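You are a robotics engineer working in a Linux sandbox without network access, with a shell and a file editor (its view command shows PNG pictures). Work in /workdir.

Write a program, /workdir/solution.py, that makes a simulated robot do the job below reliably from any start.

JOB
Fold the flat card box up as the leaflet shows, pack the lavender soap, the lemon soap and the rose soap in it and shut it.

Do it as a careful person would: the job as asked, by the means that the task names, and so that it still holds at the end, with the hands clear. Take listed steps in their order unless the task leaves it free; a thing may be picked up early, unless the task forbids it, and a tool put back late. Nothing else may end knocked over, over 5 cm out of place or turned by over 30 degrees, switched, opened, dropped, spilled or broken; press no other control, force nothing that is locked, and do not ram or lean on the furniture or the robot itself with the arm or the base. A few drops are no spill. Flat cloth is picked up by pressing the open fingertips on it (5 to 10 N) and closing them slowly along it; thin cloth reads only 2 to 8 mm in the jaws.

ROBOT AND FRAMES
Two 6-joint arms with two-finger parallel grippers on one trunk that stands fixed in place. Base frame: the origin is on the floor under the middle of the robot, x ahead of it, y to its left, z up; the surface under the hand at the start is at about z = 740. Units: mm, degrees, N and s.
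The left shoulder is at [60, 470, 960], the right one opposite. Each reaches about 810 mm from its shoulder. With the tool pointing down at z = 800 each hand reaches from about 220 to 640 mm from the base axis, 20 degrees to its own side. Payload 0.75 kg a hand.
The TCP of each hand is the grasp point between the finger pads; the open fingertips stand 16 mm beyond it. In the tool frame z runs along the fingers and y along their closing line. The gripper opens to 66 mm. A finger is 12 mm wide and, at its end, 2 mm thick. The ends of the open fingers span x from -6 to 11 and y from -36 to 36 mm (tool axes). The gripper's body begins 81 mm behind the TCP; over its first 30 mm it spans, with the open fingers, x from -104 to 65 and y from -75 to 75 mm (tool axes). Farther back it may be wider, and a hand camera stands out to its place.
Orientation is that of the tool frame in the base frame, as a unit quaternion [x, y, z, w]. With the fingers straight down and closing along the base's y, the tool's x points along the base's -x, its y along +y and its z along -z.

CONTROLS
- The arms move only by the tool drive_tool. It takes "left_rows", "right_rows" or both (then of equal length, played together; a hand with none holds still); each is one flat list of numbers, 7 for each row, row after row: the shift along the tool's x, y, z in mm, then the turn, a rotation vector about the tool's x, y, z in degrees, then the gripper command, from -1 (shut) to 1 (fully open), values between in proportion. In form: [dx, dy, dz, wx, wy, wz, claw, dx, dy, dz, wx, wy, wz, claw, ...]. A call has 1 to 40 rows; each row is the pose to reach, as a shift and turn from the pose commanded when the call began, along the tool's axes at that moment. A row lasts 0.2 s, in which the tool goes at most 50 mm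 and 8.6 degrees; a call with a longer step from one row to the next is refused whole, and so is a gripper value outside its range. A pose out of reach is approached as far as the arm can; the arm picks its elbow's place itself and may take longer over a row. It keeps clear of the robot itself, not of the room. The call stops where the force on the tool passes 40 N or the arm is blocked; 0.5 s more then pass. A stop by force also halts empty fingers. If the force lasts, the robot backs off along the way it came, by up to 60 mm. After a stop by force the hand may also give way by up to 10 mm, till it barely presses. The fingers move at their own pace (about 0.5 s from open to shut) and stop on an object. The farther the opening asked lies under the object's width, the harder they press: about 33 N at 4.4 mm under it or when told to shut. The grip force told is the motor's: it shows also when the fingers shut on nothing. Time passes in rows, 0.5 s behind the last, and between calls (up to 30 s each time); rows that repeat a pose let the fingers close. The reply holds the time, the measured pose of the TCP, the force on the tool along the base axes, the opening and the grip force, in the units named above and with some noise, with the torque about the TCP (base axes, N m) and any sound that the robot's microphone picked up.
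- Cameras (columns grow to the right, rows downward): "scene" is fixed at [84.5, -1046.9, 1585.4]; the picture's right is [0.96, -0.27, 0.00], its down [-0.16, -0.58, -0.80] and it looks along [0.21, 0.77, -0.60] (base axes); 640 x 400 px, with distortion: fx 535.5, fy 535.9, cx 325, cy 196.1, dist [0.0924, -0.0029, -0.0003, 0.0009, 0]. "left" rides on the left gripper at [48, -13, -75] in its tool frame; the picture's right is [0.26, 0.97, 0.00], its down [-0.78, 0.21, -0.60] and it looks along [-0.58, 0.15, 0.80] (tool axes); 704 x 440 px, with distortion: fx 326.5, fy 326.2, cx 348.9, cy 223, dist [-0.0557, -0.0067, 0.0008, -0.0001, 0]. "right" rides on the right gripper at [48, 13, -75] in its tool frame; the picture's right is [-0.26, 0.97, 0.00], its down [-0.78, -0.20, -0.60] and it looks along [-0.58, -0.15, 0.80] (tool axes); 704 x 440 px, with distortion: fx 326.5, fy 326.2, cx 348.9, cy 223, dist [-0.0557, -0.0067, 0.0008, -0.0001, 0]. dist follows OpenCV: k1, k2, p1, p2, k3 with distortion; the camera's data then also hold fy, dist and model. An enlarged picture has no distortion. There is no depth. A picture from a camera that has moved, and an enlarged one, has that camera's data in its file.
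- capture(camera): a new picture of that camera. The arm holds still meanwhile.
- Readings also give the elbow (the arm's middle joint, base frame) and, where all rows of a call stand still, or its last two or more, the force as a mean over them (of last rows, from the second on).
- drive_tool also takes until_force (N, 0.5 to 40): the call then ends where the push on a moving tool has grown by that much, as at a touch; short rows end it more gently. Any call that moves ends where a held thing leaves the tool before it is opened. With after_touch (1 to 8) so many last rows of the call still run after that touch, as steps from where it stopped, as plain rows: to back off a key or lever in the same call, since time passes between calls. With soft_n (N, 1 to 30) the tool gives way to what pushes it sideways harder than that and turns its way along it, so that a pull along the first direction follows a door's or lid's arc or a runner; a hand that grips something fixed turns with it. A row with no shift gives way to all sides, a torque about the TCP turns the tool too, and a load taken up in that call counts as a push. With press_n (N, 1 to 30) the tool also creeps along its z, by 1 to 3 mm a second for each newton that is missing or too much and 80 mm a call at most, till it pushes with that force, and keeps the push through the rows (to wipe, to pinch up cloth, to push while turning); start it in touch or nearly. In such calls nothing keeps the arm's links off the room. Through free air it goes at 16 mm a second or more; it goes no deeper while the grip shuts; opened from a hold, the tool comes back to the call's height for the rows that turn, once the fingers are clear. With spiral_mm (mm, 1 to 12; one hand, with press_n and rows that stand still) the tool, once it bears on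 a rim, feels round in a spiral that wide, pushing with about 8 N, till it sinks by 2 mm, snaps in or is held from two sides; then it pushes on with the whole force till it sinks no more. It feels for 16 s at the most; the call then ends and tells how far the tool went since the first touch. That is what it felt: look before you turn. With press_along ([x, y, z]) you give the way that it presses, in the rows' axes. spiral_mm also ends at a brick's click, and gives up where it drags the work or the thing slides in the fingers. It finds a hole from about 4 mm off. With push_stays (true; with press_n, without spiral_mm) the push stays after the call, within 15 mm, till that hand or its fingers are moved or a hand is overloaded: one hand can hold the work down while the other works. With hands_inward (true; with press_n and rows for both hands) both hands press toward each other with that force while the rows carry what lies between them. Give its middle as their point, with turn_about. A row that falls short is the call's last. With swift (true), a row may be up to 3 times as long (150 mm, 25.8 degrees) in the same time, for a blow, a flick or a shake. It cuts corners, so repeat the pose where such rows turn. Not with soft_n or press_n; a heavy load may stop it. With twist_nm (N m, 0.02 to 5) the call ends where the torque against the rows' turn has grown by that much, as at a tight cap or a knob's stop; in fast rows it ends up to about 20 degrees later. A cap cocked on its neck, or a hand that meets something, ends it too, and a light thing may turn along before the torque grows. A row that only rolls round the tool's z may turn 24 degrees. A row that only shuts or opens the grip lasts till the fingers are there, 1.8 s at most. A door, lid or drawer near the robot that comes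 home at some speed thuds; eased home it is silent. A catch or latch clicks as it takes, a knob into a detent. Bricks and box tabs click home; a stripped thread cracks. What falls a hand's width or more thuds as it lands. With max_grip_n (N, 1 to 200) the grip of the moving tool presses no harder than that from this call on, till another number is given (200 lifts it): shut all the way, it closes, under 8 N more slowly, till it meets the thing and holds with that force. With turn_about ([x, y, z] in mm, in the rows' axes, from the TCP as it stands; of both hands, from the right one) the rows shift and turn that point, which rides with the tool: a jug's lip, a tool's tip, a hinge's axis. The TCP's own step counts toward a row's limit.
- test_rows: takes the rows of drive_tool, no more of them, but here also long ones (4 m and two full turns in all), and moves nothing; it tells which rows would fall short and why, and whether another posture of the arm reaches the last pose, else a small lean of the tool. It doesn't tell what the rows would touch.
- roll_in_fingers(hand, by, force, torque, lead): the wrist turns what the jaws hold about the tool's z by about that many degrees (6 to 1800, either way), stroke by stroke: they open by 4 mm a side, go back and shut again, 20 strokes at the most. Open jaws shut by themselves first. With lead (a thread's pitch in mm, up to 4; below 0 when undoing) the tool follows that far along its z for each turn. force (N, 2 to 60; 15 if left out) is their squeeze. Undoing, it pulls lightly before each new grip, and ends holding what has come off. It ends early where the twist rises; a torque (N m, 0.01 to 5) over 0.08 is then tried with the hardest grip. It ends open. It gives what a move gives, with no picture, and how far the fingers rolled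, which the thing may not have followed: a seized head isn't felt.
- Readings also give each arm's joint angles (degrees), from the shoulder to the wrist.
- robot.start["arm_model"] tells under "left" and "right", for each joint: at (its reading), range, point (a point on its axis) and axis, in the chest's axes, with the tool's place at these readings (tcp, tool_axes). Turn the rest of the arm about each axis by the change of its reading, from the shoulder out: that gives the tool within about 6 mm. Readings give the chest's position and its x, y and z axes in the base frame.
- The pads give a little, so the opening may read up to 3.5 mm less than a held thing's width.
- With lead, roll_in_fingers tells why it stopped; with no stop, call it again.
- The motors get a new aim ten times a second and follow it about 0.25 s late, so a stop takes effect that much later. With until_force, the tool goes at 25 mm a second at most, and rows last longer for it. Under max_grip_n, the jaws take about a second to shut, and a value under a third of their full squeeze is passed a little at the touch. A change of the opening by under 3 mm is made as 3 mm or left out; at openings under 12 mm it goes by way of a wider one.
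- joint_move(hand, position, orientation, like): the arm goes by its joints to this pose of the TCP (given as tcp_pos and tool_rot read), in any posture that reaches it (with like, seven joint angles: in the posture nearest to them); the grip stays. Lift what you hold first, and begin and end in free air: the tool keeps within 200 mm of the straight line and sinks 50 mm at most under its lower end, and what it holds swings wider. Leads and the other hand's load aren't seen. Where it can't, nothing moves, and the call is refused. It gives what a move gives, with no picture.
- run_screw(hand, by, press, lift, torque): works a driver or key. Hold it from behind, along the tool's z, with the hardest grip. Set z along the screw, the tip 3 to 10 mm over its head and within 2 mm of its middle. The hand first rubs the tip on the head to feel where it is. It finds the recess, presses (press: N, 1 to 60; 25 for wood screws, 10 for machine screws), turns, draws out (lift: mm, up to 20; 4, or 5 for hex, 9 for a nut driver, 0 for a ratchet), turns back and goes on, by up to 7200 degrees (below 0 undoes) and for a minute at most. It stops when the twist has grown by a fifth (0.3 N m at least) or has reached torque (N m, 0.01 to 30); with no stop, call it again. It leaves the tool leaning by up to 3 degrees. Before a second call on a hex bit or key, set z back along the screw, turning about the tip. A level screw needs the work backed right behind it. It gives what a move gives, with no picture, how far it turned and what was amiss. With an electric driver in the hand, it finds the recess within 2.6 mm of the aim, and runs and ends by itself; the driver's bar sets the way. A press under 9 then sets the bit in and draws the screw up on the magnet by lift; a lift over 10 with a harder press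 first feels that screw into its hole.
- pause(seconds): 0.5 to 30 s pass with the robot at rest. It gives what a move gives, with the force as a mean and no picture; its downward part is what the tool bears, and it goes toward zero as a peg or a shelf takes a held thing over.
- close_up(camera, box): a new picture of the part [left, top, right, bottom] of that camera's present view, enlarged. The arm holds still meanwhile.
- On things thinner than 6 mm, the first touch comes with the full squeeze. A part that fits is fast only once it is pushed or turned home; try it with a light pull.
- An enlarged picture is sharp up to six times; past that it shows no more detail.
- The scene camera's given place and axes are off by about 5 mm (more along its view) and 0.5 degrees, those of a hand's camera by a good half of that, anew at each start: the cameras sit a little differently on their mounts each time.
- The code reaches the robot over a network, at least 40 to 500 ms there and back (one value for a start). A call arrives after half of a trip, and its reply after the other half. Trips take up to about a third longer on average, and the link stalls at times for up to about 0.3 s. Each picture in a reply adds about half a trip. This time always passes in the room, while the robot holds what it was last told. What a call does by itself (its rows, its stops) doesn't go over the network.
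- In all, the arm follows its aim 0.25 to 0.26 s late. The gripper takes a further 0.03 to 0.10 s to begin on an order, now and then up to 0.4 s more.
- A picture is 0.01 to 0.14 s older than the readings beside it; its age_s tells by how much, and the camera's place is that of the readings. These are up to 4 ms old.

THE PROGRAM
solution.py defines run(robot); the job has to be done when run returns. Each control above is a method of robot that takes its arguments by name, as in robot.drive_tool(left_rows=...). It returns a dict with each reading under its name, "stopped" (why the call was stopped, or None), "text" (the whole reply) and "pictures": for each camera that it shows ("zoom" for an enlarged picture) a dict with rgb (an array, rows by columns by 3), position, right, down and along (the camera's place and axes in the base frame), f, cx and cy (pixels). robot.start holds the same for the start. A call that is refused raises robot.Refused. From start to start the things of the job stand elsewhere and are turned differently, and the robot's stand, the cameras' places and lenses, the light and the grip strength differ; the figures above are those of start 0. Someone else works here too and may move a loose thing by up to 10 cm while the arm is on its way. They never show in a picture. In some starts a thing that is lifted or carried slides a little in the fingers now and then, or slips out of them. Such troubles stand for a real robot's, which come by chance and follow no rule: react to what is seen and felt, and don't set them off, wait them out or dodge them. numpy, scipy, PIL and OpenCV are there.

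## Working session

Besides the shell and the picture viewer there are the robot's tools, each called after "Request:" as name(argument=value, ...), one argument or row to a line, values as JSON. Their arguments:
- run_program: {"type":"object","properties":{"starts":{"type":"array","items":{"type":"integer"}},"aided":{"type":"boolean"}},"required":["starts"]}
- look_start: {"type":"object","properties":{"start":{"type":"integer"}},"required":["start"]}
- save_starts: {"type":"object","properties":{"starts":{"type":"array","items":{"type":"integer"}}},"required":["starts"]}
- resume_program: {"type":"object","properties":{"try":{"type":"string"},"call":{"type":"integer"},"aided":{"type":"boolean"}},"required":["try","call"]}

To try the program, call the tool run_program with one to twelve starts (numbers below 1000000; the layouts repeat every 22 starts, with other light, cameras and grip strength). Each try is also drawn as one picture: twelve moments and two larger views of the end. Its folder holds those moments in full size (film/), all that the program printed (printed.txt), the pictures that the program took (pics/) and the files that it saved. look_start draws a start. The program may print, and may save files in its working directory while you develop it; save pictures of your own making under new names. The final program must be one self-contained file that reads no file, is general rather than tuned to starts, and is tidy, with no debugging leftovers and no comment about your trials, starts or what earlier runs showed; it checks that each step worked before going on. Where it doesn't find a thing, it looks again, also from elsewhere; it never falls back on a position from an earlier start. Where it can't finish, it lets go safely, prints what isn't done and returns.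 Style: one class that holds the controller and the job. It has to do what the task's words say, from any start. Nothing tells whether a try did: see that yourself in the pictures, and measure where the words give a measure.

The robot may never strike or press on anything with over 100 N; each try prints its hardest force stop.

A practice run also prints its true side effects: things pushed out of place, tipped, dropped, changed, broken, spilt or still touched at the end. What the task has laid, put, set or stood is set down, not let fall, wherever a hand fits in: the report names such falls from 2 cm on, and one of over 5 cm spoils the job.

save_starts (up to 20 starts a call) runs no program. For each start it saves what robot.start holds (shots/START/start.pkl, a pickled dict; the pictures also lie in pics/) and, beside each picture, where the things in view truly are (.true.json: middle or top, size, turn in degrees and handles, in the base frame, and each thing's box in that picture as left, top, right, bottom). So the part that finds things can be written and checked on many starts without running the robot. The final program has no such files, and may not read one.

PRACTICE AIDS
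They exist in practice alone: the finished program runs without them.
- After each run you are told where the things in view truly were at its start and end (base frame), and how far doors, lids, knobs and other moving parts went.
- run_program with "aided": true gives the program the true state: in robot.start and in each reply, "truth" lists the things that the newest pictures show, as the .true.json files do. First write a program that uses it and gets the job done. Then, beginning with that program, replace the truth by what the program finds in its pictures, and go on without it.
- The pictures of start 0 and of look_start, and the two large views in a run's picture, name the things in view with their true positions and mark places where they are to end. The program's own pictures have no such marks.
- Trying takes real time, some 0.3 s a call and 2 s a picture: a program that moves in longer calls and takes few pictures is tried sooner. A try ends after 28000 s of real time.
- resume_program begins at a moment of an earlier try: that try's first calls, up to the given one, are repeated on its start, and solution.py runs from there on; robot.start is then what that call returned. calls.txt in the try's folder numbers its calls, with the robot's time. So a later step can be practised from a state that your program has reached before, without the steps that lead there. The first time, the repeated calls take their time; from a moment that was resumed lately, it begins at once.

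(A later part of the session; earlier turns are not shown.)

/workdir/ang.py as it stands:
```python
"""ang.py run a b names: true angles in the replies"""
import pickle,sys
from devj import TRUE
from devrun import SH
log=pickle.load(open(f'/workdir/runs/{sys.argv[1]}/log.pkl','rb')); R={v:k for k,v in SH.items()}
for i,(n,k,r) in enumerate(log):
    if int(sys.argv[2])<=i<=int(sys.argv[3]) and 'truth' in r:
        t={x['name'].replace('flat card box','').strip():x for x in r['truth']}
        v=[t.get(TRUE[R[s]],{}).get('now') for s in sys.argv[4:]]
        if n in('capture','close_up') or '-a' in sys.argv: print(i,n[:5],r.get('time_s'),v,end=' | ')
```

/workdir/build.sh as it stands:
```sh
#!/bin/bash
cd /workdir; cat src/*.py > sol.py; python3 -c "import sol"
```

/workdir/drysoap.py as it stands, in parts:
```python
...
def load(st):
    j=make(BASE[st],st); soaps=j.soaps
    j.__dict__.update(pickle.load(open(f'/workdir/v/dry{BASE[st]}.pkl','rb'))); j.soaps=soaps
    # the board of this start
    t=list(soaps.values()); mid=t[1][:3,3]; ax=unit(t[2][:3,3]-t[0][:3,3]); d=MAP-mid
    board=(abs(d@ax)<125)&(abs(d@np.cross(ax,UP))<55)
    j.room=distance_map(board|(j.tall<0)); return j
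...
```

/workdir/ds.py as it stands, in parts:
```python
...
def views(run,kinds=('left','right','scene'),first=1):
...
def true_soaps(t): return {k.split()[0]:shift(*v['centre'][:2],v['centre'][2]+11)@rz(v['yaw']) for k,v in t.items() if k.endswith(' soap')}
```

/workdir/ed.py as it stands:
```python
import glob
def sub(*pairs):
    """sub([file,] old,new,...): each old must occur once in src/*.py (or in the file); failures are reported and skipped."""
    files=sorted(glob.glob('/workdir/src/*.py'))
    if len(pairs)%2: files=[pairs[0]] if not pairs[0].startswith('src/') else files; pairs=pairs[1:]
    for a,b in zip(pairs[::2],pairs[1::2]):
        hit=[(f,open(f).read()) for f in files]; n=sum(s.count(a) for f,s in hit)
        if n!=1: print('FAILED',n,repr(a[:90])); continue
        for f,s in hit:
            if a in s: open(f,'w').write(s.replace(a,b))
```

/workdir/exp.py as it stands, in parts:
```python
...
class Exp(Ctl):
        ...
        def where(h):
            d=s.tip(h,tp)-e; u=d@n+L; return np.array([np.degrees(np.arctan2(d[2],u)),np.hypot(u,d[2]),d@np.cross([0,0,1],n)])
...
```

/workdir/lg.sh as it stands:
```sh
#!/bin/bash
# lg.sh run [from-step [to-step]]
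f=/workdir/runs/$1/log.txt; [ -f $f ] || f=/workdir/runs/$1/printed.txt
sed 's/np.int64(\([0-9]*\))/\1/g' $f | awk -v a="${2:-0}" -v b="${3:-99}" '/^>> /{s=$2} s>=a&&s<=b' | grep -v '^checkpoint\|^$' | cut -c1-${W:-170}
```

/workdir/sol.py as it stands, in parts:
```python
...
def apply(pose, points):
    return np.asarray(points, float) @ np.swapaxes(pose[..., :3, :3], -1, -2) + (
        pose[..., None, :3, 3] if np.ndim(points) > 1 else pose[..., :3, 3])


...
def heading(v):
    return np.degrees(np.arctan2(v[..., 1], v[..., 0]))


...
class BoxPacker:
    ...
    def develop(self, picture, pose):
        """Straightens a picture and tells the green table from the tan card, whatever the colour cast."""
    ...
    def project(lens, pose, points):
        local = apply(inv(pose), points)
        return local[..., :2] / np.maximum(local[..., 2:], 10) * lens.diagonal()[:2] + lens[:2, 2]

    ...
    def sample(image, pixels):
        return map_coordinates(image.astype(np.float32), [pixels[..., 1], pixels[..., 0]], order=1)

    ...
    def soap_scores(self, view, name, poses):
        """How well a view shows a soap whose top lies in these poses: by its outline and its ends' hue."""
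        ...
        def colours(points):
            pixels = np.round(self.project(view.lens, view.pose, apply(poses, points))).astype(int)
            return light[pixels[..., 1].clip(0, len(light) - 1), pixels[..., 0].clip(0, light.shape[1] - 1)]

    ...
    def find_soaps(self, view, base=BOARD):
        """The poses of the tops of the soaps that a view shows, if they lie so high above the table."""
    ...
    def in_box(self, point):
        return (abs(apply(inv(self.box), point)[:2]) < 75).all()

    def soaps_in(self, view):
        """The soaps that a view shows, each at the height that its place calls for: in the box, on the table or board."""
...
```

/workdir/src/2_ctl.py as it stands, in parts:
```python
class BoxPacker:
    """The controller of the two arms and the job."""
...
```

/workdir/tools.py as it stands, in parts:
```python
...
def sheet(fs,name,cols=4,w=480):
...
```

View /workdir/v/s.png

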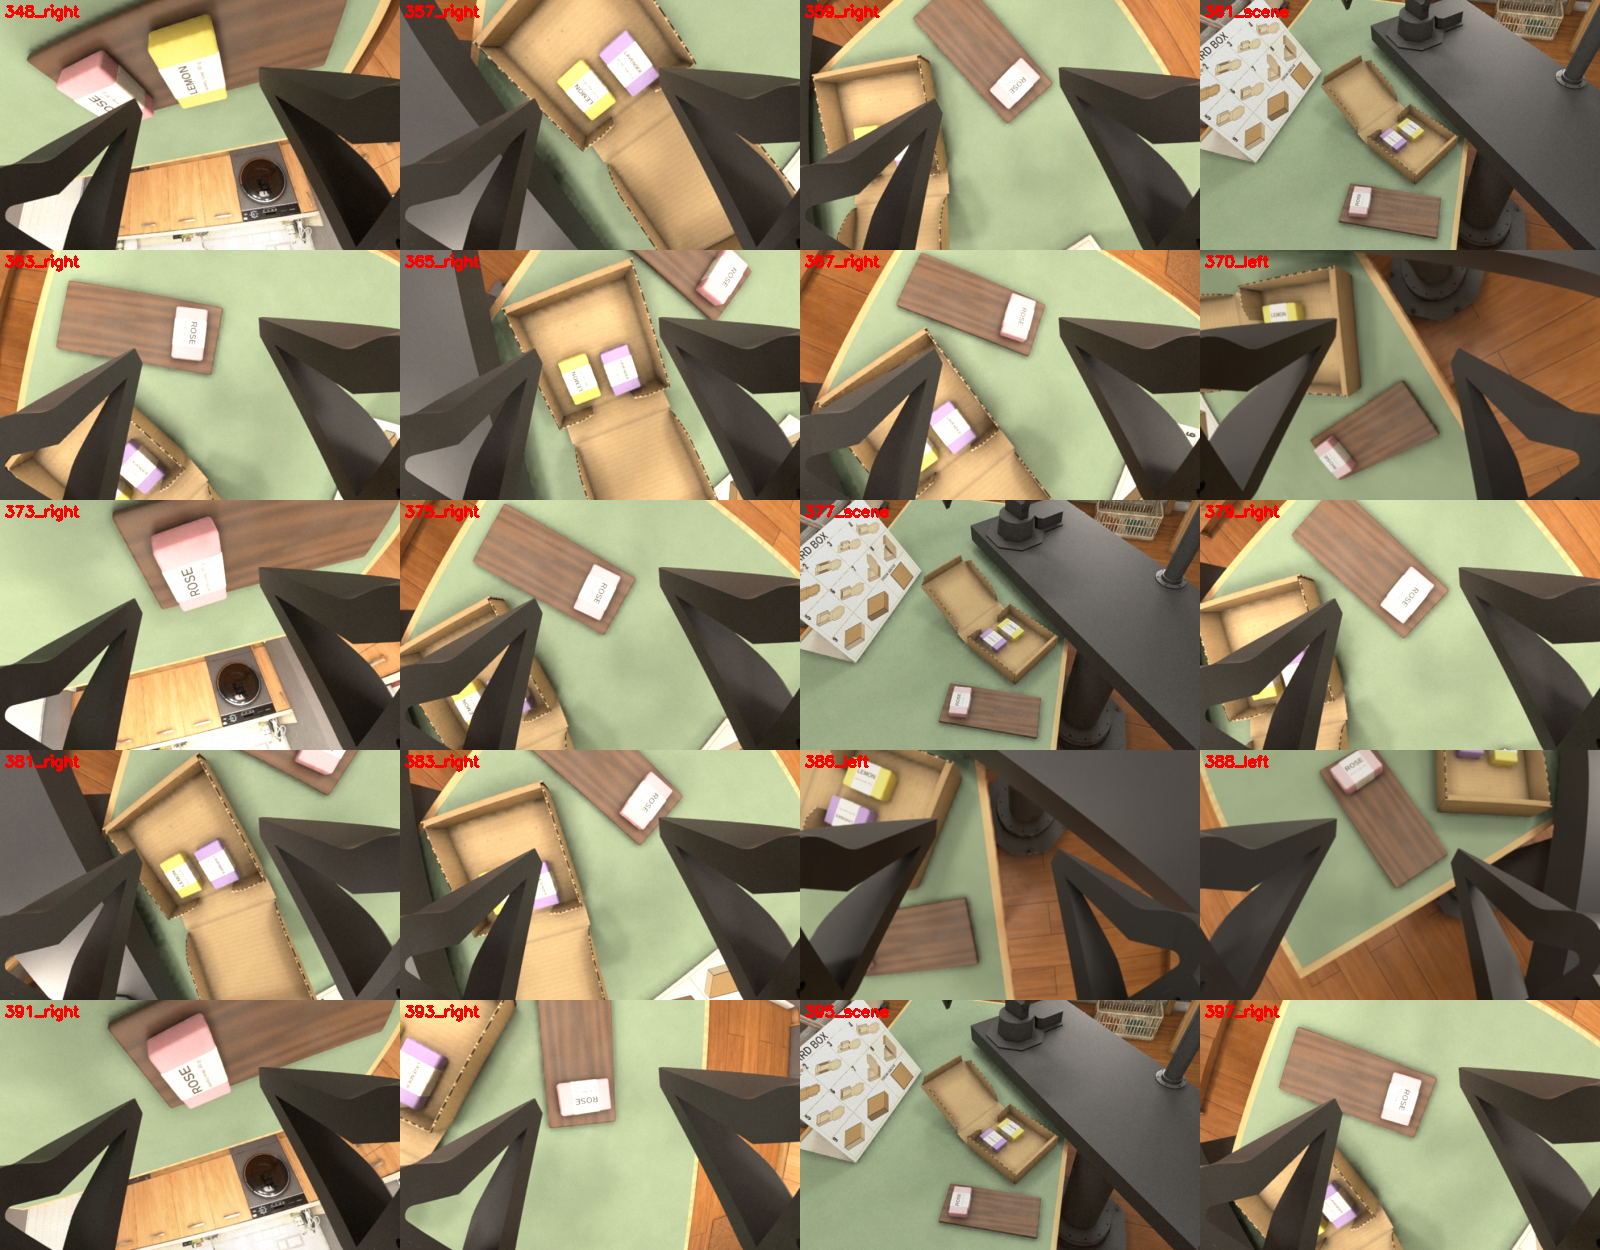

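```bash
cd /workdir && export OMP_NUM_THREADS=1 OPENBLAS_NUM_THREADS=1; cat > sd.py <<'E'
from ds import *
import sys
out=[]
for run in sys.argv[2:]:
    run=run.split('/')[-1]; N=14 if run<'080' else 13
    if not os.path.exists(f'runs/{run}/{N}.pkl'): continue
    end=pickle.load(open(f'runs/{run}/{N+1}.pkl','rb'))['calls'] if os.path.exists(f'runs/{run}/{N+1}.pkl') else 9999
    for i,f,cam,j,v,t in views(run,first=N):
        if i>end: break
        out.append((run,i,f,cam,{k:j.__dict__[k] for k in('box','tall','top')} ,v.lens,v.pose,true_soaps(t)))
pickle.dump(out,open(sys.argv[1],'wb')); print(len(out))
E
(python3 sd.py /tmp/sd1.pkl runs/083_* runs/070_start13* &) ; python3 sd.py /tmp/sd2.pkl runs/079_* runs/070_start14*; sleep 8; ls -la /tmp/sd*.pkl
python3 - <<'E'
from ds import *
for i,f,cam,j,v,t in views('083_start182',first=13):
    ts=true_soaps(t)
    if 'rose' not in ts or cam=='scene' or i>360: continue
    p=ts['rose']; c=lambda pts: np.array([j.sample(v.rgb[...,k],j.project(v.lens,v.pose,apply(p,pts))) for k in range(3)]).T
    print(f[-13:],'band',np.sort(c([(x,y,0) for x in(-14,0,14) for y in(-18,-10,10,18)]),0)[6:].mean(0),'ends',*[np.median(c([(s*x,y,0) for x in(24,29,34) for y in(-17,0,17)]),0) for s in(-1,1)],'table',np.median(v.rgb[v.table],0))
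E
```

```text
164
200
-rw-r--r-- 1 agent agent 205027705 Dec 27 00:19 /tmp/sd1.pkl
-rw-r--r-- 1 agent agent 168122736 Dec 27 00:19 /tmp/sd2.pkl
/327_left.png band [240.8 236.3 228. ] ends [220.7 186.9 180.5] [232.1 204.9 198.7] table [154.5 166.7 129. ]
/329_left.png band [228.5 223.7 215. ] ends [201.5 182.4 169.4] [224.1 198.2 192.2] table [147.7 160.3 123.2]
/331_left.png band [239.3 235.2 227.3] ends [163.5 112.5 105.3] [228.6 205.6 199.2] table [144.  154.8 120.2]
/340_left.png band [0. 0. 0.] ends [0. 0. 0.] [0. 0. 0.] table [143.7 155.7 119.5]
/342_left.png band [243.2 238.8 230.1] ends [228.3 196.7 190.8] [235.2 205.6 199.3] table [165.1 179.3 137.9]
346_right.png band [254.7 253.9 253.6] ends [253.9 244.8 237.7] [254.2 238.9 231.6] table [178.4 191.3 149.3]
348_right.png band [227.7 223.3 216.2] ends [59.6 50.5 38.3] [254.3 217.3 210.1] table [187.2 200.4 155.1]
357_right.png band [0. 0. 0.] ends [0. 0. 0.] [0. 0. 0.] table [184.4 198.5 153. ]
359_right.png band [254.6 254.8 254.6] ends [254.1 244.4 237.3] [254.4 246.8 239.3] table [186.9 200.6 155.1]
363_right.png band [254.3 254.5 254.3] ends [254.3 247.  239.5] [254.3 246.8 239.7] table [200.5 215.3 166.7]
365_right.png band [254.3 254.1 253.3] ends [0. 0. 0.] [253.  252.4 245.1] table [184.  197.3 153.6]
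367_right.png band [254.8 254.6 254.4] ends [253.7 238.8 230.6] [254.5 253.7 246.2] table [199.5 214.3 166. ]
/370_left.png band [229.3 225.7 216.4] ends [180.2 145.7 136. ] [224.2 198.3 192.4] table [147.9 160.3 123.8]
373_right.png band [254.8 254.7 254.7] ends [254.1 235.3 228.8] [254.6 224.  215.6] table [196.9 211.  163.3]
375_right.png band [254.4 254.7 254.7] ends [254.4 247.3 240.4] [253.9 245.7 237.8] table [189.3 202.9 157.3]
379_right.png band [254.5 254.6 254.5] ends [254.1 254.2 250.7] [254.3 254.4 249.6] table [197.9 212.1 164.3]
381_right.png band [0. 0. 0.] ends [0. 0. 0.] [253.1 231.5 225.8] table [175.4 188.2 145.9]
383_right.png band [254.6 254.6 254.5] ends [254.9 241.  234.4] [254.7 252.3 245.4] table [191.5 205.5 159.2]
/386_left.png band [66.4 62.8 57.6] ends [40.2 31.8 20.8] [77.1 72.7 67.1] table [143.7 155.2 120. ]
/388_left.png band [227.5 222.8 214.9] ends [216.2 180.9 175.8] [219.3 193.5 187.7] table [147.8 159.7 123.8]
391_right.png band [254.6 254.7 251.9] ends [254.3 218.1 211.4] [254.6 204.7 197.6] table [180.4 193.5 149.4]
393_right.png band [254.7 254.7 254.7] ends [254.7 247.  239.2] [254.  246.4 239.7] table [195.6 209.4 162.3]
397_right.png band [254.7 254.6 254.6] ends [254.6 249.2 241.6] [254.4 246.3 238.9] table [192.7 206.5 160.3]
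399_right.png band [254.  252.5 250.2] ends [0. 0. 0.] [254.  253.5 248.4] table [189.4 203.5 158.8]
401_right.png band [254.7 254.6 254.3] ends [254.2 244.  236.2] [254.3 238.5 230.9] table [195.5 210.  162.9]
/404_left.png band [209.6 205.4 196.9] ends [78.8 75.1 68.6] [36.8 27.6 18.4] table [143.2 155.9 119.9]
/406_left.png band [77.2 71.  68.9] ends [215.7 180.2 173.3] [0. 0. 0.] table [154.3 166.7 129.1]
```

```bash
cd /workdir && export OMP_NUM_THREADS=1 OPENBLAS_NUM_THREADS=1; cat > se.py <<'E'
from ds import *
import sys
res=[]
for run,i,f,cam,d,lens,pose,ts in pickle.load(open(sys.argv[1],'rb')):
    j=BoxPacker.__new__(BoxPacker); j.__dict__.update(d); v=j.develop(tools.load(f),pose)
    if sys.argv[2]=='cast':
        for n,p in ts.items():
            u=j.project(v.lens,v.pose,apply(p,[(x,y,0) for x in(-14,0,14) for y in(-18,-10,10,18)]))
            c=np.sort(np.array([j.sample(v.rgb[...,k],u) for k in range(3)]).T,0)
            if cam!='scene' and c[2].min()>.85*c[-1].min()>130 and c[-1].max()<248 and not j.in_box(p[:3,3]):
                w=np.log(c[6:].mean(0)+4)-np.log(np.median(v.rgb[v.table],0)+4); res.append((run,cam,*(w[::2]-w[1])))
    else:
        found=j.soaps_in(v)
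        res.append((run,f[-13:],{n:(np.linalg.norm((p-ts[n])[:2,3]) if n in ts else -1,(heading(p[:3,0])-heading(ts[n][:3,0])+90)%180-90 if n in ts else 0) for n,p in found.items()}))
if sys.argv[2]=='cast':
    for r in sorted({x[0] for x in res}): print(r[-3:],np.mean([x[2:] for x in res if x[0]==r],0).round(2)*100,end=' ')
else: pickle.dump(res,open(sys.argv[1]+sys.argv[2],'wb'))
E
python3 se.py /tmp/sd1.pkl cast; python3 se.py /tmp/sd2.pkl cast; (python3 se.py /tmp/sd1.pkl old &) ; time python3 se.py /tmp/sd2.pkl old
```

```text
132 [10. 21.] 133 [ 9. 22.] 134 [ 8. 20.] 181 [10. 19.] 182 [ 9. 21.] 185 [10. 17.] 187 [14. 16.] 188 [12. 18.] 191 [11. 21.] 194 [12. 14.] 140 [11. 17.] 142 [11. 15.] 143 [11. 17.] 145 [11. 14.] 146 [11. 19.] 158 [14. 15.] 161 [ 8. 23.] 163 [11. 17.] 168 [15. 14.] 172 [10. 18.] 175 [11. 18.] 
real	1m51.788s
user	1m47.342s
sys	0m2.821s
```

```bash
cd /workdir && export OMP_NUM_THREADS=1 OPENBLAS_NUM_THREADS=1; python3 - <<'E'
from ed import sub
sub('''        """How well a view shows a soap whose top lies in these poses: by its outline and its ends' hue."""
        light = np.log(view.rgb + 4)
''','''        """How well a view shows a soap whose top lies in these poses: by its outline and its ends' hue.

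        The hue is taken against the white band, or against the table where the band is overexposed."""
        light, glare = np.log(view.rgb + 4), np.log(252)
''',
'''        white = np.sort(band, 1)[:, 6:].mean(1)
''','''        white = np.sort(band, 1)[:, 6:].mean(1, keepdims=True)
        cast = np.where(white[..., 1:2] > glare, white[..., 1:2] + np.log(view.green / view.green[1]) + [.11, 0, .17], white)
''',
'''np.clip(2.2 - 4 * (white - np.sort(band, 1)[:, 2]).max(1), 0, 1)''','''np.clip(2.2 - 4 * (white[:, 0] - np.sort(band, 1)[:, 2]).max(1), 0, 1)''',
'''            ends = colours([(side * x, y, 0) for x in (24, 29, 34) for y in (-17, 0, 17)]) - white[:, None]
            tints = ends[..., ::2] - ends[..., 1:2]
''','''            seen = colours([(side * x, y, 0) for x in (24, 29, 34) for y in (-17, 0, 17)])
            ends = seen - cast
            tints = ends[..., ::2] - ends[..., 1:2]
            tints[..., 0] = np.where(seen[..., 0] > glare, np.maximum(tints[..., 0], .08), tints[..., 0])
''',
'''np.moveaxis(view.rgb / (np.median(view.rgb[view.table], 0) if view.table.any() else 128), -1, 0)''','''np.moveaxis(view.rgb / view.green, -1, 0)''',
'''        return View(rgb, lens, pose, warmth, plain & (warmth < .03), plain & (warmth > .04) & (warmth < .22))''',
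'''        table, card = plain & (warmth < .03), plain & (warmth > .04) & (warmth < .22)
        return View(rgb, lens, pose, warmth, table, card, np.median(rgb[table], 0) if table.any() else np.full(3, 128))''',
'''# A picture without distortion, its camera, and its pixels sorted by colour.
View = namedtuple('View', 'rgb lens pose warmth table card')''','''# A picture without distortion, its camera, its pixels sorted by colour, and the colour of the table.
View = namedtuple('View', 'rgb lens pose warmth table card green')''')
E
./build.sh; (python3 se.py /tmp/sd1.pkl new &) ; python3 se.py /tmp/sd2.pkl new; sleep 5; cat > sc.py <<'E'
import pickle,numpy as np,sys
a,b=sys.argv[1:3]
A,B=[sum((pickle.load(open(f'/tmp/sd{k}.pkl{t}','rb')) for k in(1,2)),[]) for t in(a,b)]
for t,R in((a,A),(b,B)):
    e=np.array([v for r in R for v in r[2].values()]); print(t,'found',len(e),'good',((e[:,0]>=0)&(e[:,0]<20)).sum(),'unknown',(e[:,0]<0).sum(),'far',(e[:,0]>=20).sum(),'yaw>8',(abs(e[:,1])>8).sum())
for x,y in zip(A,B):
    bad={k:np.round(v).tolist() for k,v in y[2].items() if v[0]>=20 or v[0]<0 or abs(v[1])>8}
    if set(x[2])!=set(y[2]) or bad: print(x[0][4:],x[1],'lost',set(x[2])-set(y[2]) or '','won',set(y[2])-set(x[2]) or '',bad or '')
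E
python3 sc.py old new
```

```text
Traceback (most recent call last):
  File "/workdir/sc.py", line 3, in <module>
    A,B=[sum((pickle.load(open(f'/tmp/sd{k}.pkl{t}','rb')) for k in(1,2)),[]) for t in(a,b)]
         ~~~^^^^^^^^^^^^^^^^^^^^^^^^^^^^^^^^^^^^^^^^^^^^^^^^^^^^^^^^^^^^^^^^^
  File "/workdir/sc.py", line 3, in <genexpr>
    A,B=[sum((pickle.load(open(f'/tmp/sd{k}.pkl{t}','rb')) for k in(1,2)),[]) for t in(a,b)]
                          ~~~~^^^^^^^^^^^^^^^^^^^^^^^^^^^
FileNotFoundError: [Errno 2] No such file or directory: '/tmp/sd1.pklnew'
```

```bash
cd /workdir && export OMP_NUM_THREADS=1 OPENBLAS_NUM_THREADS=1; sleep 5; ls -la /tmp/sd*; pgrep -fa se.py; python3 sc.py old new
```

```text
-rw-r--r-- 1 agent agent 205027705 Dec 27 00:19 /tmp/sd1.pkl
-rw-r--r-- 1 agent agent     19223 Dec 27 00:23 /tmp/sd1.pklold
-rw-r--r-- 1 agent agent 168122736 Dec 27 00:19 /tmp/sd2.pkl
-rw-r--r-- 1 agent agent     16060 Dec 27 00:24 /tmp/sd2.pklnew
-rw-r--r-- 1 agent agent     16397 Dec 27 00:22 /tmp/sd2.pklold
  File "/workdir/sc.py", line 3, in <module>
    A,B=[sum((pickle.load(open(f'/tmp/sd{k}.pkl{t}','rb')) for k in(1,2)),[]) for t in(a,b)]
         ~~~^^^^^^^^^^^^^^^^^^^^^^^^^^^^^^^^^^^^^^^^^^^^^^^^^^^^^^^^^^^^^^^^^
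  File "/workdir/sc.py", line 3, in <genexpr>
    A,B=[sum((pickle.load(open(f'/tmp/sd{k}.pkl{t}','rb')) for k in(1,2)),[]) for t in(a,b)]
                          ~~~~^^^^^^^^^^^^^^^^^^^^^^^^^^^
FileNotFoundError: [Errno 2] No such file or directory: '/tmp/sd1.pklnew'
```

```bash
cd /workdir && export OMP_NUM_THREADS=1 OPENBLAS_NUM_THREADS=1; cat > fr.py <<'E'
from devrun import *
import sys
run,a,b=sys.argv[1],int(sys.argv[2]),int(sys.argv[3])
log=pickle.load(open(f'runs/{run}/log.pkl','rb'))
for i in range(a,b+1):
    n,k,r=log[i]
    if 'left_tcp_pos' not in r: print(i,n); continue
    print(i,n,{h[0]:len(k.get(h+'_rows',[]))//7 for h in HANDS},*[f"{h[0]} {np.round(r[h+'_tcp_pos'])} F{np.round(r[h+'_contact_force'])} o{r[h+'_opening']}" for h in HANDS],(r['stopped'] or '')[:25])
print([np.round(log[b][2][h+'_joint angles']) for h in HANDS])
E
python3 fr.py 083_start186 128 136; python3 fr.py 083_start188 157 164;  python3 fr.py 083_start188 277 281; sleep 10; python3 sc.py old new
```

```text
128 drive_tool {'l': 13, 'r': 0} l [388. -15. 781.] F[ 1.  1. -6.] o0.0 r [ 353. -282.  832.] F[ 0. -1. -5.] o21.8 
129 drive_tool {'l': 0, 'r': 24} l [389. -16. 784.] F[ 3. -1. -5.] o0.0 r [ 289. -272.  784.] F[3. 2. 4.] o0.0 
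130 drive_tool {'l': 0, 'r': 2} l [389. -16. 784.] F[ 2. -2. -4.] o0.0 r [ 288. -273.  764.] F[2. 2. 4.] o0.0 
131 drive_tool {'l': 0, 'r': 9} l [389. -17. 785.] F[ 2. -2. -4.] o0.0 r [ 288. -273.  759.] F[ 0. -2. 25.] o0.0 
132 drive_tool {'l': 7, 'r': 0} l [ 376. -140.  915.] F[ 0. -0. -4.] o66.1 r [ 288. -273.  759.] F[ 0. -1. 25.] o0.0 
133 capture
134 drive_tool {'l': 39, 'r': 0} l [327. -36. 827.] F[0. 1. 1.] o45.0 r [ 288. -273.  759.] F[ 1. -2. 26.] o0.0 
135 drive_tool {'l': 9, 'r': 9} l [341. -34. 788.] F[  9. -19.   1.] o1.8 r [ 287. -272.  759.] F[-0.  2.  2.] o0.2 stopped in row 9 (right h
136 close_up
157 drive_tool {'l': 0, 'r': 19} l [ 326.  436. 1062.] F[ 3. -0.  0.] o0.0 r [ 324. -308.  783.] F[ 2. -0.  3.] o0.0 
158 drive_tool {'l': 0, 'r': 2} l [ 326.  436. 1062.] F[ 2. -0.  1.] o0.0 r [ 323. -308.  761.] F[-4. -1.  4.] o0.0 
159 drive_tool {'l': 0, 'r': 9} l [ 326.  436. 1062.] F[ 3. -1.  0.] o0.0 r [ 324. -308.  758.] F[-10.  -6.  32.] o0.0 
160 drive_tool {'l': 16, 'r': 0} l [273. -56. 941.] F[-6. 10.  1.] o65.8 r [ 324. -308.  758.] F[-10.  -5.  33.] o0.0 
161 capture
162 drive_tool {'l': 21, 'r': 0} l [280. -31. 836.] F[-8. 17.  0.] o45.8 r [ 324. -308.  758.] F[-9. -6. 34.] o0.0 
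163 drive_tool {'l': 9, 'r': 9} l [293. -25. 796.] F[ 10. -18.   2.] o1.8 r [ 325. -307.  760.] F[0. 1. 2.] o0.0 stopped in row 8 (right h
164 close_up
277 drive_tool {'l': 8, 'r': 0} l [322.  -4. 779.] F[-5.  8.  3.] o8.2 r [ 338. -437. 1064.] F[ 1. -0. -1.] o66.0 
278 drive_tool {'l': 0, 'r': 10} l [322.  -4. 779.] F[-5.  8.  2.] o8.2 r [ 259. -262.  979.] F[7. 0. 1.] o66.0 
279 capture
280 drive_tool {'l': 0, 'r': 21} l [322.  -4. 779.] F[-3.  5.  2.] o8.2 r [ 474. -372.  921.] F[-13.   0.  -0.] o50.0 
281 drive_tool {'l': 16, 'r': 16} l [322.  -4. 779.] F[-3.  2. 21.] o8.2 r [ 453. -344.  900.] F[12.  0. -1.] o0.0 
[array([  60.,   52.,    0.,   62.,    3.,   68., -120.]), array([  4.,  31.,   0.,  84.,  29.,  90., 130.])]Traceback (most recent call last):
  File "/workdir/fr.py", line 9, in <module>
    print([np.round(log[b][2][h+'_joint angles']) for h in HANDS])
                    ~~~~~~~~~^^^^^^^^^^^^^^^^^^^
KeyError: 'left_joint angles'
Traceback (most recent call last):
  File "/workdir/fr.py", line 9, in <module>
    print([np.round(log[b][2][h+'_joint angles']) for h in HANDS])
                    ~~~~~~~~~^^^^^^^^^^^^^^^^^^^
KeyError: 'left_joint angles'
Traceback (most recent call last):
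  File "/workdir/sc.py", line 3, in <module>
    A,B=[sum((pickle.load(open(f'/tmp/sd{k}.pkl{t}','rb')) for k in(1,2)),[]) for t in(a,b)]
         ~~~^^^^^^^^^^^^^^^^^^^^^^^^^^^^^^^^^^^^^^^^^^^^^^^^^^^^^^^^^^^^^^^^^
  File "/workdir/sc.py", line 3, in <genexpr>
    A,B=[sum((pickle.load(open(f'/tmp/sd{k}.pkl{t}','rb')) for k in(1,2)),[]) for t in(a,b)]
                          ~~~~^^^^^^^^^^^^^^^^^^^^^^^^^^^
FileNotFoundError: [Errno 2] No such file or directory: '/tmp/sd1.pklnew'
```

```bash
cd /workdir && export OMP_NUM_THREADS=1 OPENBLAS_NUM_THREADS=1; pgrep -fa se.py; python3 sc.py old new; grep -n "^SINGLE\|SINGLE, DOUBLE" src/1_geo.py; W=200 ./lg.sh 083_start188 9 9; python3 ang.py 083_start188 255 300 bw lid w+; python3 - <<'E'
import tools,glob
fs=sorted(f for f in glob.glob('runs/083_start188/pics/*.png') if 275<int(f.split('/')[-1][:3])<330)
print(fs)
tools.sheet(fs[:9],'s',3,530)
E
```

```text
old found 610 good 599 unknown 0 far 11 yaw>8 10
new found 611 good 573 unknown 0 far 38 yaw>8 33
start182 346_right.png lost  won {'rose'} 
start182 359_right.png lost  won {'lavender'} {'lavender': [220.0, -54.0]}
start182 363_right.png lost {'lavender'} won {'rose'} 
start182 365_right.png lost  won {'rose'} 
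start182 367_right.png lost {'lemon'} won  {'lavender': [216.0, -54.0]}
start182 375_right.png lost  won {'rose'} 
start182 379_right.png lost  won {'lavender'} {'lavender': [219.0, -53.0]}
start182 383_right.png lost  won {'rose'} 
start182 /388_left.png lost  won  {'rose': [9.0, -8.0]}
start182 393_right.png lost  won {'rose'} 
start182 397_right.png lost  won {'rose'} 
start182 399_right.png lost  won {'rose'} 
start182 401_right.png lost  won {'rose'} 
start182 414_right.png lost  won {'rose'} 
start182 418_right.png lost  won {'rose'} 
start182 422_right.png lost  won {'lavender'} {'lavender': [219.0, -53.0]}
start182 441_right.png lost  won {'lavender'} {'lavender': [219.0, -52.0]}
start182 445_right.png lost  won {'rose'} 
start182 447_right.png lost  won {'rose'} 
start185 /312_left.png lost  won  {'rose': [2.0, 10.0]}
start185 /338_left.png lost  won  {'lavender': [34.0, 1.0]}
start186 /353_left.png lost {'lemon'} won  
start186 /357_left.png lost {'rose'} won  {'lavender': [153.0, -6.0]}
start186 /367_left.png lost  won  {'rose': [21.0, -3.0]}
start186 /369_left.png lost {'lemon', 'rose'} won {'lavender'} {'lavender': [209.0, -46.0]}
start186 374_right.png lost {'lemon'} won  
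start186 /387_left.png lost {'rose'} won  {'lavender': [209.0, -46.0]}
start186 390_right.png lost {'rose'} won {'lavender'} {'lavender': [210.0, -42.0]}
start187 371_right.png lost {'lemon'} won {'rose'} {'rose': [27.0, -1.0]}
start187 374_right.png lost {'lemon'} won  
start187 383_right.png lost {'lemon'} won {'rose'} {'rose': [279.0, 25.0]}
start188 /408_left.png lost  won {'rose'} {'rose': [8.0, -10.0]}
start194 /328_left.png lost  won {'rose'} 
start194 /331_left.png lost {'lemon'} won  
start194 /365_left.png lost  won  {'lavender': [3.0, -12.0]}
start132 /337_left.png lost  won  {'rose': [25.0, 1.0]}
start132 /341_left.png lost  won  {'rose': [766.0, 27.0]}
start132 /355_left.png lost {'lemon'} won  
start133 /357_left.png lost {'rose'} won  
start133 /359_left.png lost  won {'lavender'} {'lavender': [152.0, 1.0]}
start133 /361_left.png lost {'rose'} won  
start133 /372_left.png lost {'lemon', 'rose'} won {'lavender'} {'lavender': [320.0, -35.0]}
start133 /386_left.png lost  won {'rose'} 
start133 388_scene.png lost  won  {'lemon': [26.0, -3.0], 'rose': [29.0, 3.0], 'lavender': [29.0, 4.0]}
start133 /397_left.png lost  won {'lavender'} {'lavender': [290.0, -37.0]}
start133 399_scene.png lost  won  {'rose': [31.0, 7.0], 'lemon': [26.0, -3.0], 'lavender': [29.0, 4.0]}
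start133 /401_left.png lost {'rose'} won {'lavender'} {'lavender': [290.0, -37.0]}
start133 /412_left.png lost {'rose'} won  {'lavender': [92.0, 89.0]}
start134 /331_left.png lost  won {'rose'} {'rose': [714.0, 58.0]}
start134 /357_left.png lost  won {'rose'} {'rose': [487.0, 53.0]}
start135 /328_left.png lost {'lemon'} won  
start135 /344_left.png lost {'lemon', 'rose'} won {'lavender'} {'lavender': [375.0, -8.0]}
start135 /346_left.png lost  won {'lavender'} {'rose': [396.0, 82.0]}
start135 /355_left.png lost  won {'rose'} {'rose': [513.0, 37.0]}
start135 /369_left.png lost {'lemon'} won  
start161 /353_left.png lost {'lemon'} won  
start161 /355_left.png lost  won {'rose'} {'rose': [537.0, -10.0]}
start161 /357_left.png lost  won  {'rose': [7.0, -16.0]}
start161 /366_left.png lost {'lemon', 'rose'} won  
start161 /368_left.png lost {'rose'} won  {'lavender': [174.0, -65.0]}
start161 /394_left.png lost {'rose'} won  {'lavender': [185.0, -64.0]}
start161 /401_left.png lost {'lemon'} won {'lavender'} {'lavender': [185.0, -64.0]}
start161 403_scene.png lost {'rose'} won  {'lavender': [186.0, -62.0]}
start161 /405_left.png lost  won {'rose'} 
start161 408_right.png lost {'rose'} won  
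start161 /415_left.png lost {'rose'} won {'lavender'} {'lavender': [185.0, -64.0]}
start163 /346_left.png lost {'lemon'} won  
start163 /348_left.png lost  won  {'lavender': [23.0, 1.0]}
start163 /370_left.png lost  won  {'rose': [7.0, -11.0]}
start170 /334_left.png lost  won  {'rose': [17.0, -12.0]}
start172 /343_left.png lost  won  {'rose': [13.0, -12.0]}
start142 402_right.png lost {'lemon'} won {'rose'} 
start145 /395_left.png lost  won  {'rose': [12.0, -10.0]}
start146 /345_left.png lost {'lemon'} won  
start146 /353_left.png lost {'lemon'} won  
174:SINGLE, DOUBLE = (1, 6), (6.5, 12.5)    # the jaws' opening on one panel and on the rolled front wall
>> 9 raise the back wall real 1700 cpu 61
carry left [ 340. -100.] 2.442715317951407
   fit [224, 223, 223] {} [ 1.  -2.2 -0.2]
  ['bw'] m 10 right hold [ 0. 93. 20.] tilt 0 k [   0. -337.   13.] q [38.  3. 97.  7. 76. 35.] call 247
   fit [198, 197, 197] {} [ 0.8 -1.3  0. ]
 1:-4/-2/6 2:-2/-2/6 2:1/-2/7 2:3/-0/9 2:1/-0/10 2:-0/-0/11 2:0/-0/11 2:-0/-0/11
   fit [158, 158, 156, 156] {'bw': 38} [ 0.7 -5.2  0.1]
 T [338.0, -103.0, 741.0] 3.0 tilt 0 s+ 92 s- 91 fe+ 90 fe- 90 be- 87 fw 90 wt 82 iw 98 lid 10 flap 1
 M [ 342.9 -108.6  738.8    2.3] s+ 92 s- 92 fe+ 90 fe- 90 be+ 90 be- 90 fw 90 wt 90 iw 90 bw 38 lid 5 flap 1 t 684.5 call 267
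266 captu None [None, 9.6, None] | 267 close None [None, 9.6, None] | 275 captu None [None, 9.0, 0.1] | 279 captu None [None, 8.8, None] | 282 close None [None, 9.4, 0.8] | 288 captu None [30.7, 9.4, 0.8] | 295 captu None [None, 8.9, 0.8] | 299 captu None [None, 8.8, None] | ['runs/083_start188/pics/280_zoom.png', 'runs/083_start188/pics/289_left.png', 'runs/083_start188/pics/293_right.png', 'runs/083_start188/pics/309_right.png', 'runs/083_start188/pics/310_zoom.png', 'runs/083_start188/pics/319_left.png', 'runs/083_start188/pics/323_right.png', 'runs/083_start188/pics/326_zoom.png']
```

View /workdir/v/s.png

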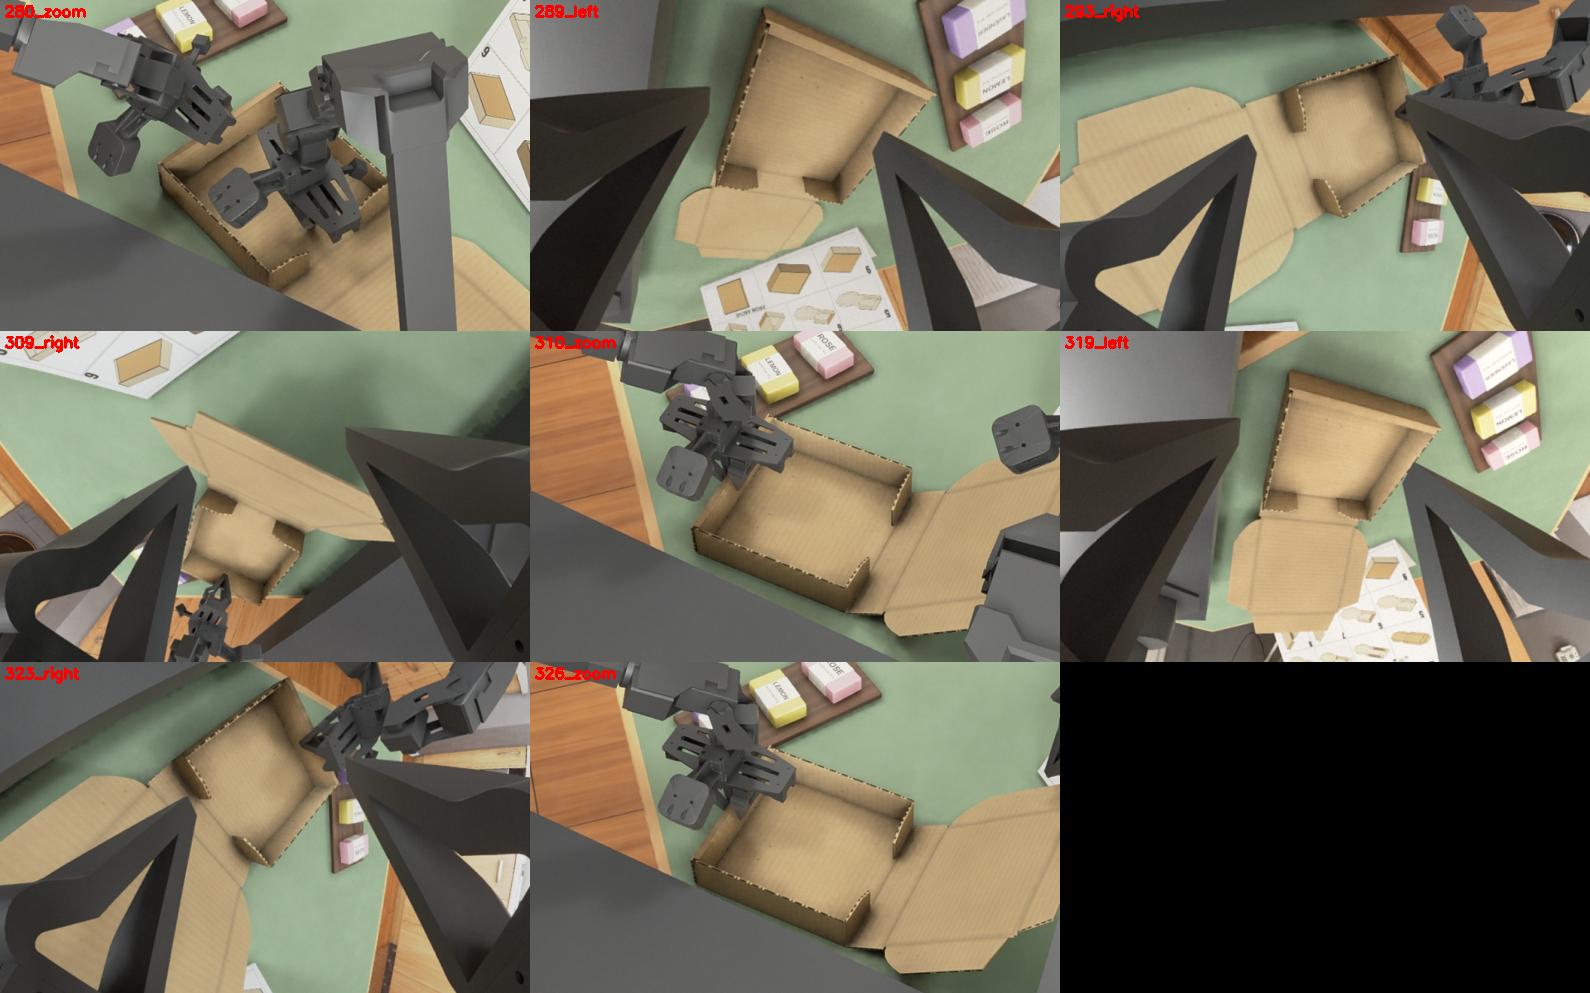

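```bash
cd /workdir && export OMP_NUM_THREADS=1 OPENBLAS_NUM_THREADS=1; python3 - <<'E'
from ed import sub
sub('''        The hue is taken against the white band, or against the table where the band is overexposed."""
        light, glare = np.log(view.rgb + 4), np.log(252)
''','''        The hue is taken against the white band. The pale rose may be overexposed to nearly white."""
        light = np.log(view.rgb + 4)
''',
'''        white = np.sort(band, 1)[:, 6:].mean(1, keepdims=True)
        cast = np.where(white[..., 1:2] > glare, white[..., 1:2] + np.log(view.green / view.green[1]) + [.11, 0, .17], white)
''','''        white = np.sort(band, 1)[:, 6:].mean(1)
''',
'''np.clip(2.2 - 4 * (white[:, 0] - np.sort(band, 1)[:, 2]).max(1), 0, 1)''','''np.clip(2.2 - 4 * (white - np.sort(band, 1)[:, 2]).max(1), 0, 1)
        glare = (name == 'rose') & (white.min(1, keepdims=True) > np.log(254))''',
'''            seen = colours([(side * x, y, 0) for x in (24, 29, 34) for y in (-17, 0, 17)])
            ends = seen - cast
            tints = ends[..., ::2] - ends[..., 1:2]
            tints[..., 0] = np.where(seen[..., 0] > glare, np.maximum(tints[..., 0], .08), tints[..., 0])
''','''            ends = colours([(side * x, y, 0) for x in (24, 29, 34) for y in (-17, 0, 17)]) - white[:, None]
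            tints = ends[..., ::2] - ends[..., 1:2]
''',
'''            score *= np.minimum(fitting.mean(1) * 1.3, 1)''','''            bleached = glare & (ends[..., 0] > -.02) & (tints[..., 1] > -.055) & (tints[..., 1] < .01)
            score *= np.minimum(np.maximum(fitting, .75 * bleached).mean(1) * 1.3, 1)''',
'''np.moveaxis(view.rgb / view.green, -1, 0)''','''np.moveaxis(view.rgb / (np.median(view.rgb[view.table], 0) if view.table.any() else 128), -1, 0)''',
'''        table, card = plain & (warmth < .03), plain & (warmth > .04) & (warmth < .22)
        return View(rgb, lens, pose, warmth, table, card, np.median(rgb[table], 0) if table.any() else np.full(3, 128))''',
'''        return View(rgb, lens, pose, warmth, plain & (warmth < .03), plain & (warmth > .04) & (warmth < .22))''',
'''# A picture without distortion, its camera, its pixels sorted by colour, and the colour of the table.
View = namedtuple('View', 'rgb lens pose warmth table card green')''','''# A picture without distortion, its camera, and its pixels sorted by colour.
View = namedtuple('View', 'rgb lens pose warmth table card')''')
E
./build.sh; rm /tmp/sd?.pklnew; python3 se.py /tmp/sd1.pkl new & python3 se.py /tmp/sd2.pkl new; wait; python3 sc.py old new
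```

```text
old found 610 good 599 unknown 0 far 11 yaw>8 10
new found 635 good 623 unknown 0 far 12 yaw>8 11
start182 346_right.png lost  won {'rose'} 
start182 359_right.png lost  won {'rose'} 
start182 363_right.png lost  won {'rose'} 
start182 365_right.png lost  won {'rose'} 
start182 367_right.png lost {'lemon'} won {'rose'} 
start182 375_right.png lost  won {'rose'} 
start182 379_right.png lost  won {'rose'} 
start182 383_right.png lost  won {'rose'} 
start182 /388_left.png lost  won  {'rose': [9.0, -8.0]}
start182 393_right.png lost  won {'rose'} 
start182 397_right.png lost  won {'rose'} 
start182 399_right.png lost  won {'rose'} 
start182 401_right.png lost  won {'rose'} 
start182 414_right.png lost  won {'rose'} 
start182 418_right.png lost  won {'rose'} 
start182 422_right.png lost  won {'rose'} 
start182 441_right.png lost  won {'rose'} 
start182 445_right.png lost  won {'rose'} 
start182 447_right.png lost  won {'rose'} 
start185 /312_left.png lost  won  {'rose': [2.0, 10.0]}
start185 /338_left.png lost  won  {'lavender': [34.0, 1.0]}
start186 /353_left.png lost  won {'rose'} 
start187 371_right.png lost  won {'rose'} {'rose': [27.0, -1.0]}
start187 383_right.png lost  won {'rose'} {'rose': [282.0, 23.0]}
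start194 /365_left.png lost  won  {'lavender': [3.0, -12.0]}
start132 /355_left.png lost  won  {'lavender': [5.0, -12.0]}
start133 /359_left.png lost  won {'rose'} 
start133 /386_left.png lost  won {'rose'} 
start133 388_scene.png lost  won  {'lemon': [26.0, -3.0], 'rose': [29.0, 3.0], 'lavender': [29.0, 4.0]}
start133 /397_left.png lost  won {'rose'} 
start133 399_scene.png lost  won  {'rose': [31.0, 7.0], 'lemon': [26.0, -3.0], 'lavender': [29.0, 4.0]}
start134 /331_left.png lost  won {'rose'} {'rose': [711.0, 55.0]}
start135 /344_left.png lost  won  {'rose': [7.0, -10.0]}
start135 /346_left.png lost  won  {'rose': [372.0, 5.0]}
start161 /357_left.png lost  won  {'rose': [11.0, -9.0]}
start161 /401_left.png lost {'lemon'} won {'rose'} 
start163 /348_left.png lost  won  {'lavender': [23.0, 1.0]}
start170 /334_left.png lost  won  {'rose': [17.0, -12.0]}
start172 /343_left.png lost  won  {'rose': [13.0, -12.0]}
start142 402_right.png lost  won {'rose'} 
start145 /395_left.png lost  won  {'rose': [12.0, -10.0]}
```

```bash
cd /workdir && export OMP_NUM_THREADS=1 OPENBLAS_NUM_THREADS=1; cat > se2.py <<'E'
from ds import *
want={'182':('359','363','365','367','379','399','418','441','445','447'),'187':('371','383'),'134':('331',),'135':('346',),'161':('401',),'133':('359','386','397'),'186':('353',)}
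ims=[]
for k in(1,2):
  for run,i,f,cam,d,lens,pose,ts in pickle.load(open(f'/tmp/sd{k}.pkl','rb')):
    if f.split('/')[-1][:3] not in want.get(run[-3:],()): continue
    j=BoxPacker.__new__(BoxPacker); j.__dict__.update(d); v=j.develop(tools.load(f),pose)
    im=v.rgb.astype(np.uint8).copy(); s=''
    for base in(BOARD,CARD/2):
      for n,p in j.find_soaps(v,base).items():
        e=np.linalg.norm((p-ts[n])[:2,3]); s+=' %s%d %.2f(%d)'%(n[:2],base,j.soap_scores(v,n,p[None])[0],e)
        if n=='rose': cv2.polylines(im,[j.project(v.lens,v.pose,apply(p,[(-37,-23,0),(37,-23,0),(37,23,0),(-37,23,0)])).astype(np.int32)],True,(255,0,0),2)
    print(run[-3:],f[-13:],s)
    if run[-3:] in('187','134','135','161') or '367' in f: ims.append(im)
tools.sheet(ims,'s',3,500)
E
python3 se2.py
```

```text
182 359_right.png  ro10 0.97(2) ro1 0.95(2)
182 363_right.png  ro10 0.97(1) la10 0.67(3) ro1 0.95(2) la1 0.67(7)
182 365_right.png  la10 0.95(5) le10 0.95(4) ro10 0.82(6) la1 0.99(7) le1 0.98(6) ro1 0.82(10)
182 367_right.png  ro10 0.95(6) la10 0.93(5) la1 0.99(7) ro1 0.95(5)
182 379_right.png  ro10 0.95(1) ro1 0.95(1)
182 399_right.png  la10 0.95(5) le10 0.94(5) ro10 0.79(5) la1 0.99(6) le1 0.98(6) ro1 0.77(9)
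182 418_right.png  ro10 0.97(2) ro1 0.95(1)
182 441_right.png  ro10 0.97(1) ro1 0.95(4)
182 445_right.png  ro10 1.00(2) la10 0.76(3) ro1 0.97(4) la1 0.78(9)
182 447_right.png  le10 0.93(4) la10 0.91(6) ro10 0.85(7) le1 0.92(3) la1 0.92(6) ro1 0.88(11)
186 /353_left.png  la10 1.00(7) le10 1.00(6) ro10 0.72(8) la1 1.00(7) le1 1.00(4) ro1 0.73(4)
187 371_right.png  ro10 0.72(26) le10 0.69(6) le1 0.70(10) ro1 0.70(14)
187 383_right.png  le10 0.72(5) ro10 0.70(276) ro1 0.77(282) le1 0.76(9)
133 /359_left.png  ro10 0.65(9) ro1 0.67(1)
133 /386_left.png  ro10 0.97(5) ro1 0.95(3)
133 /397_left.png  ro10 0.97(6) ro1 0.95(7)
134 /331_left.png  ro10 0.70(711) ro1 0.72(726)
135 /346_left.png  le10 0.94(11) ro10 0.66(346) le1 0.96(15) ro1 0.65(372)
161 /401_left.png  ro10 0.83(11) le1 0.85(227)
```

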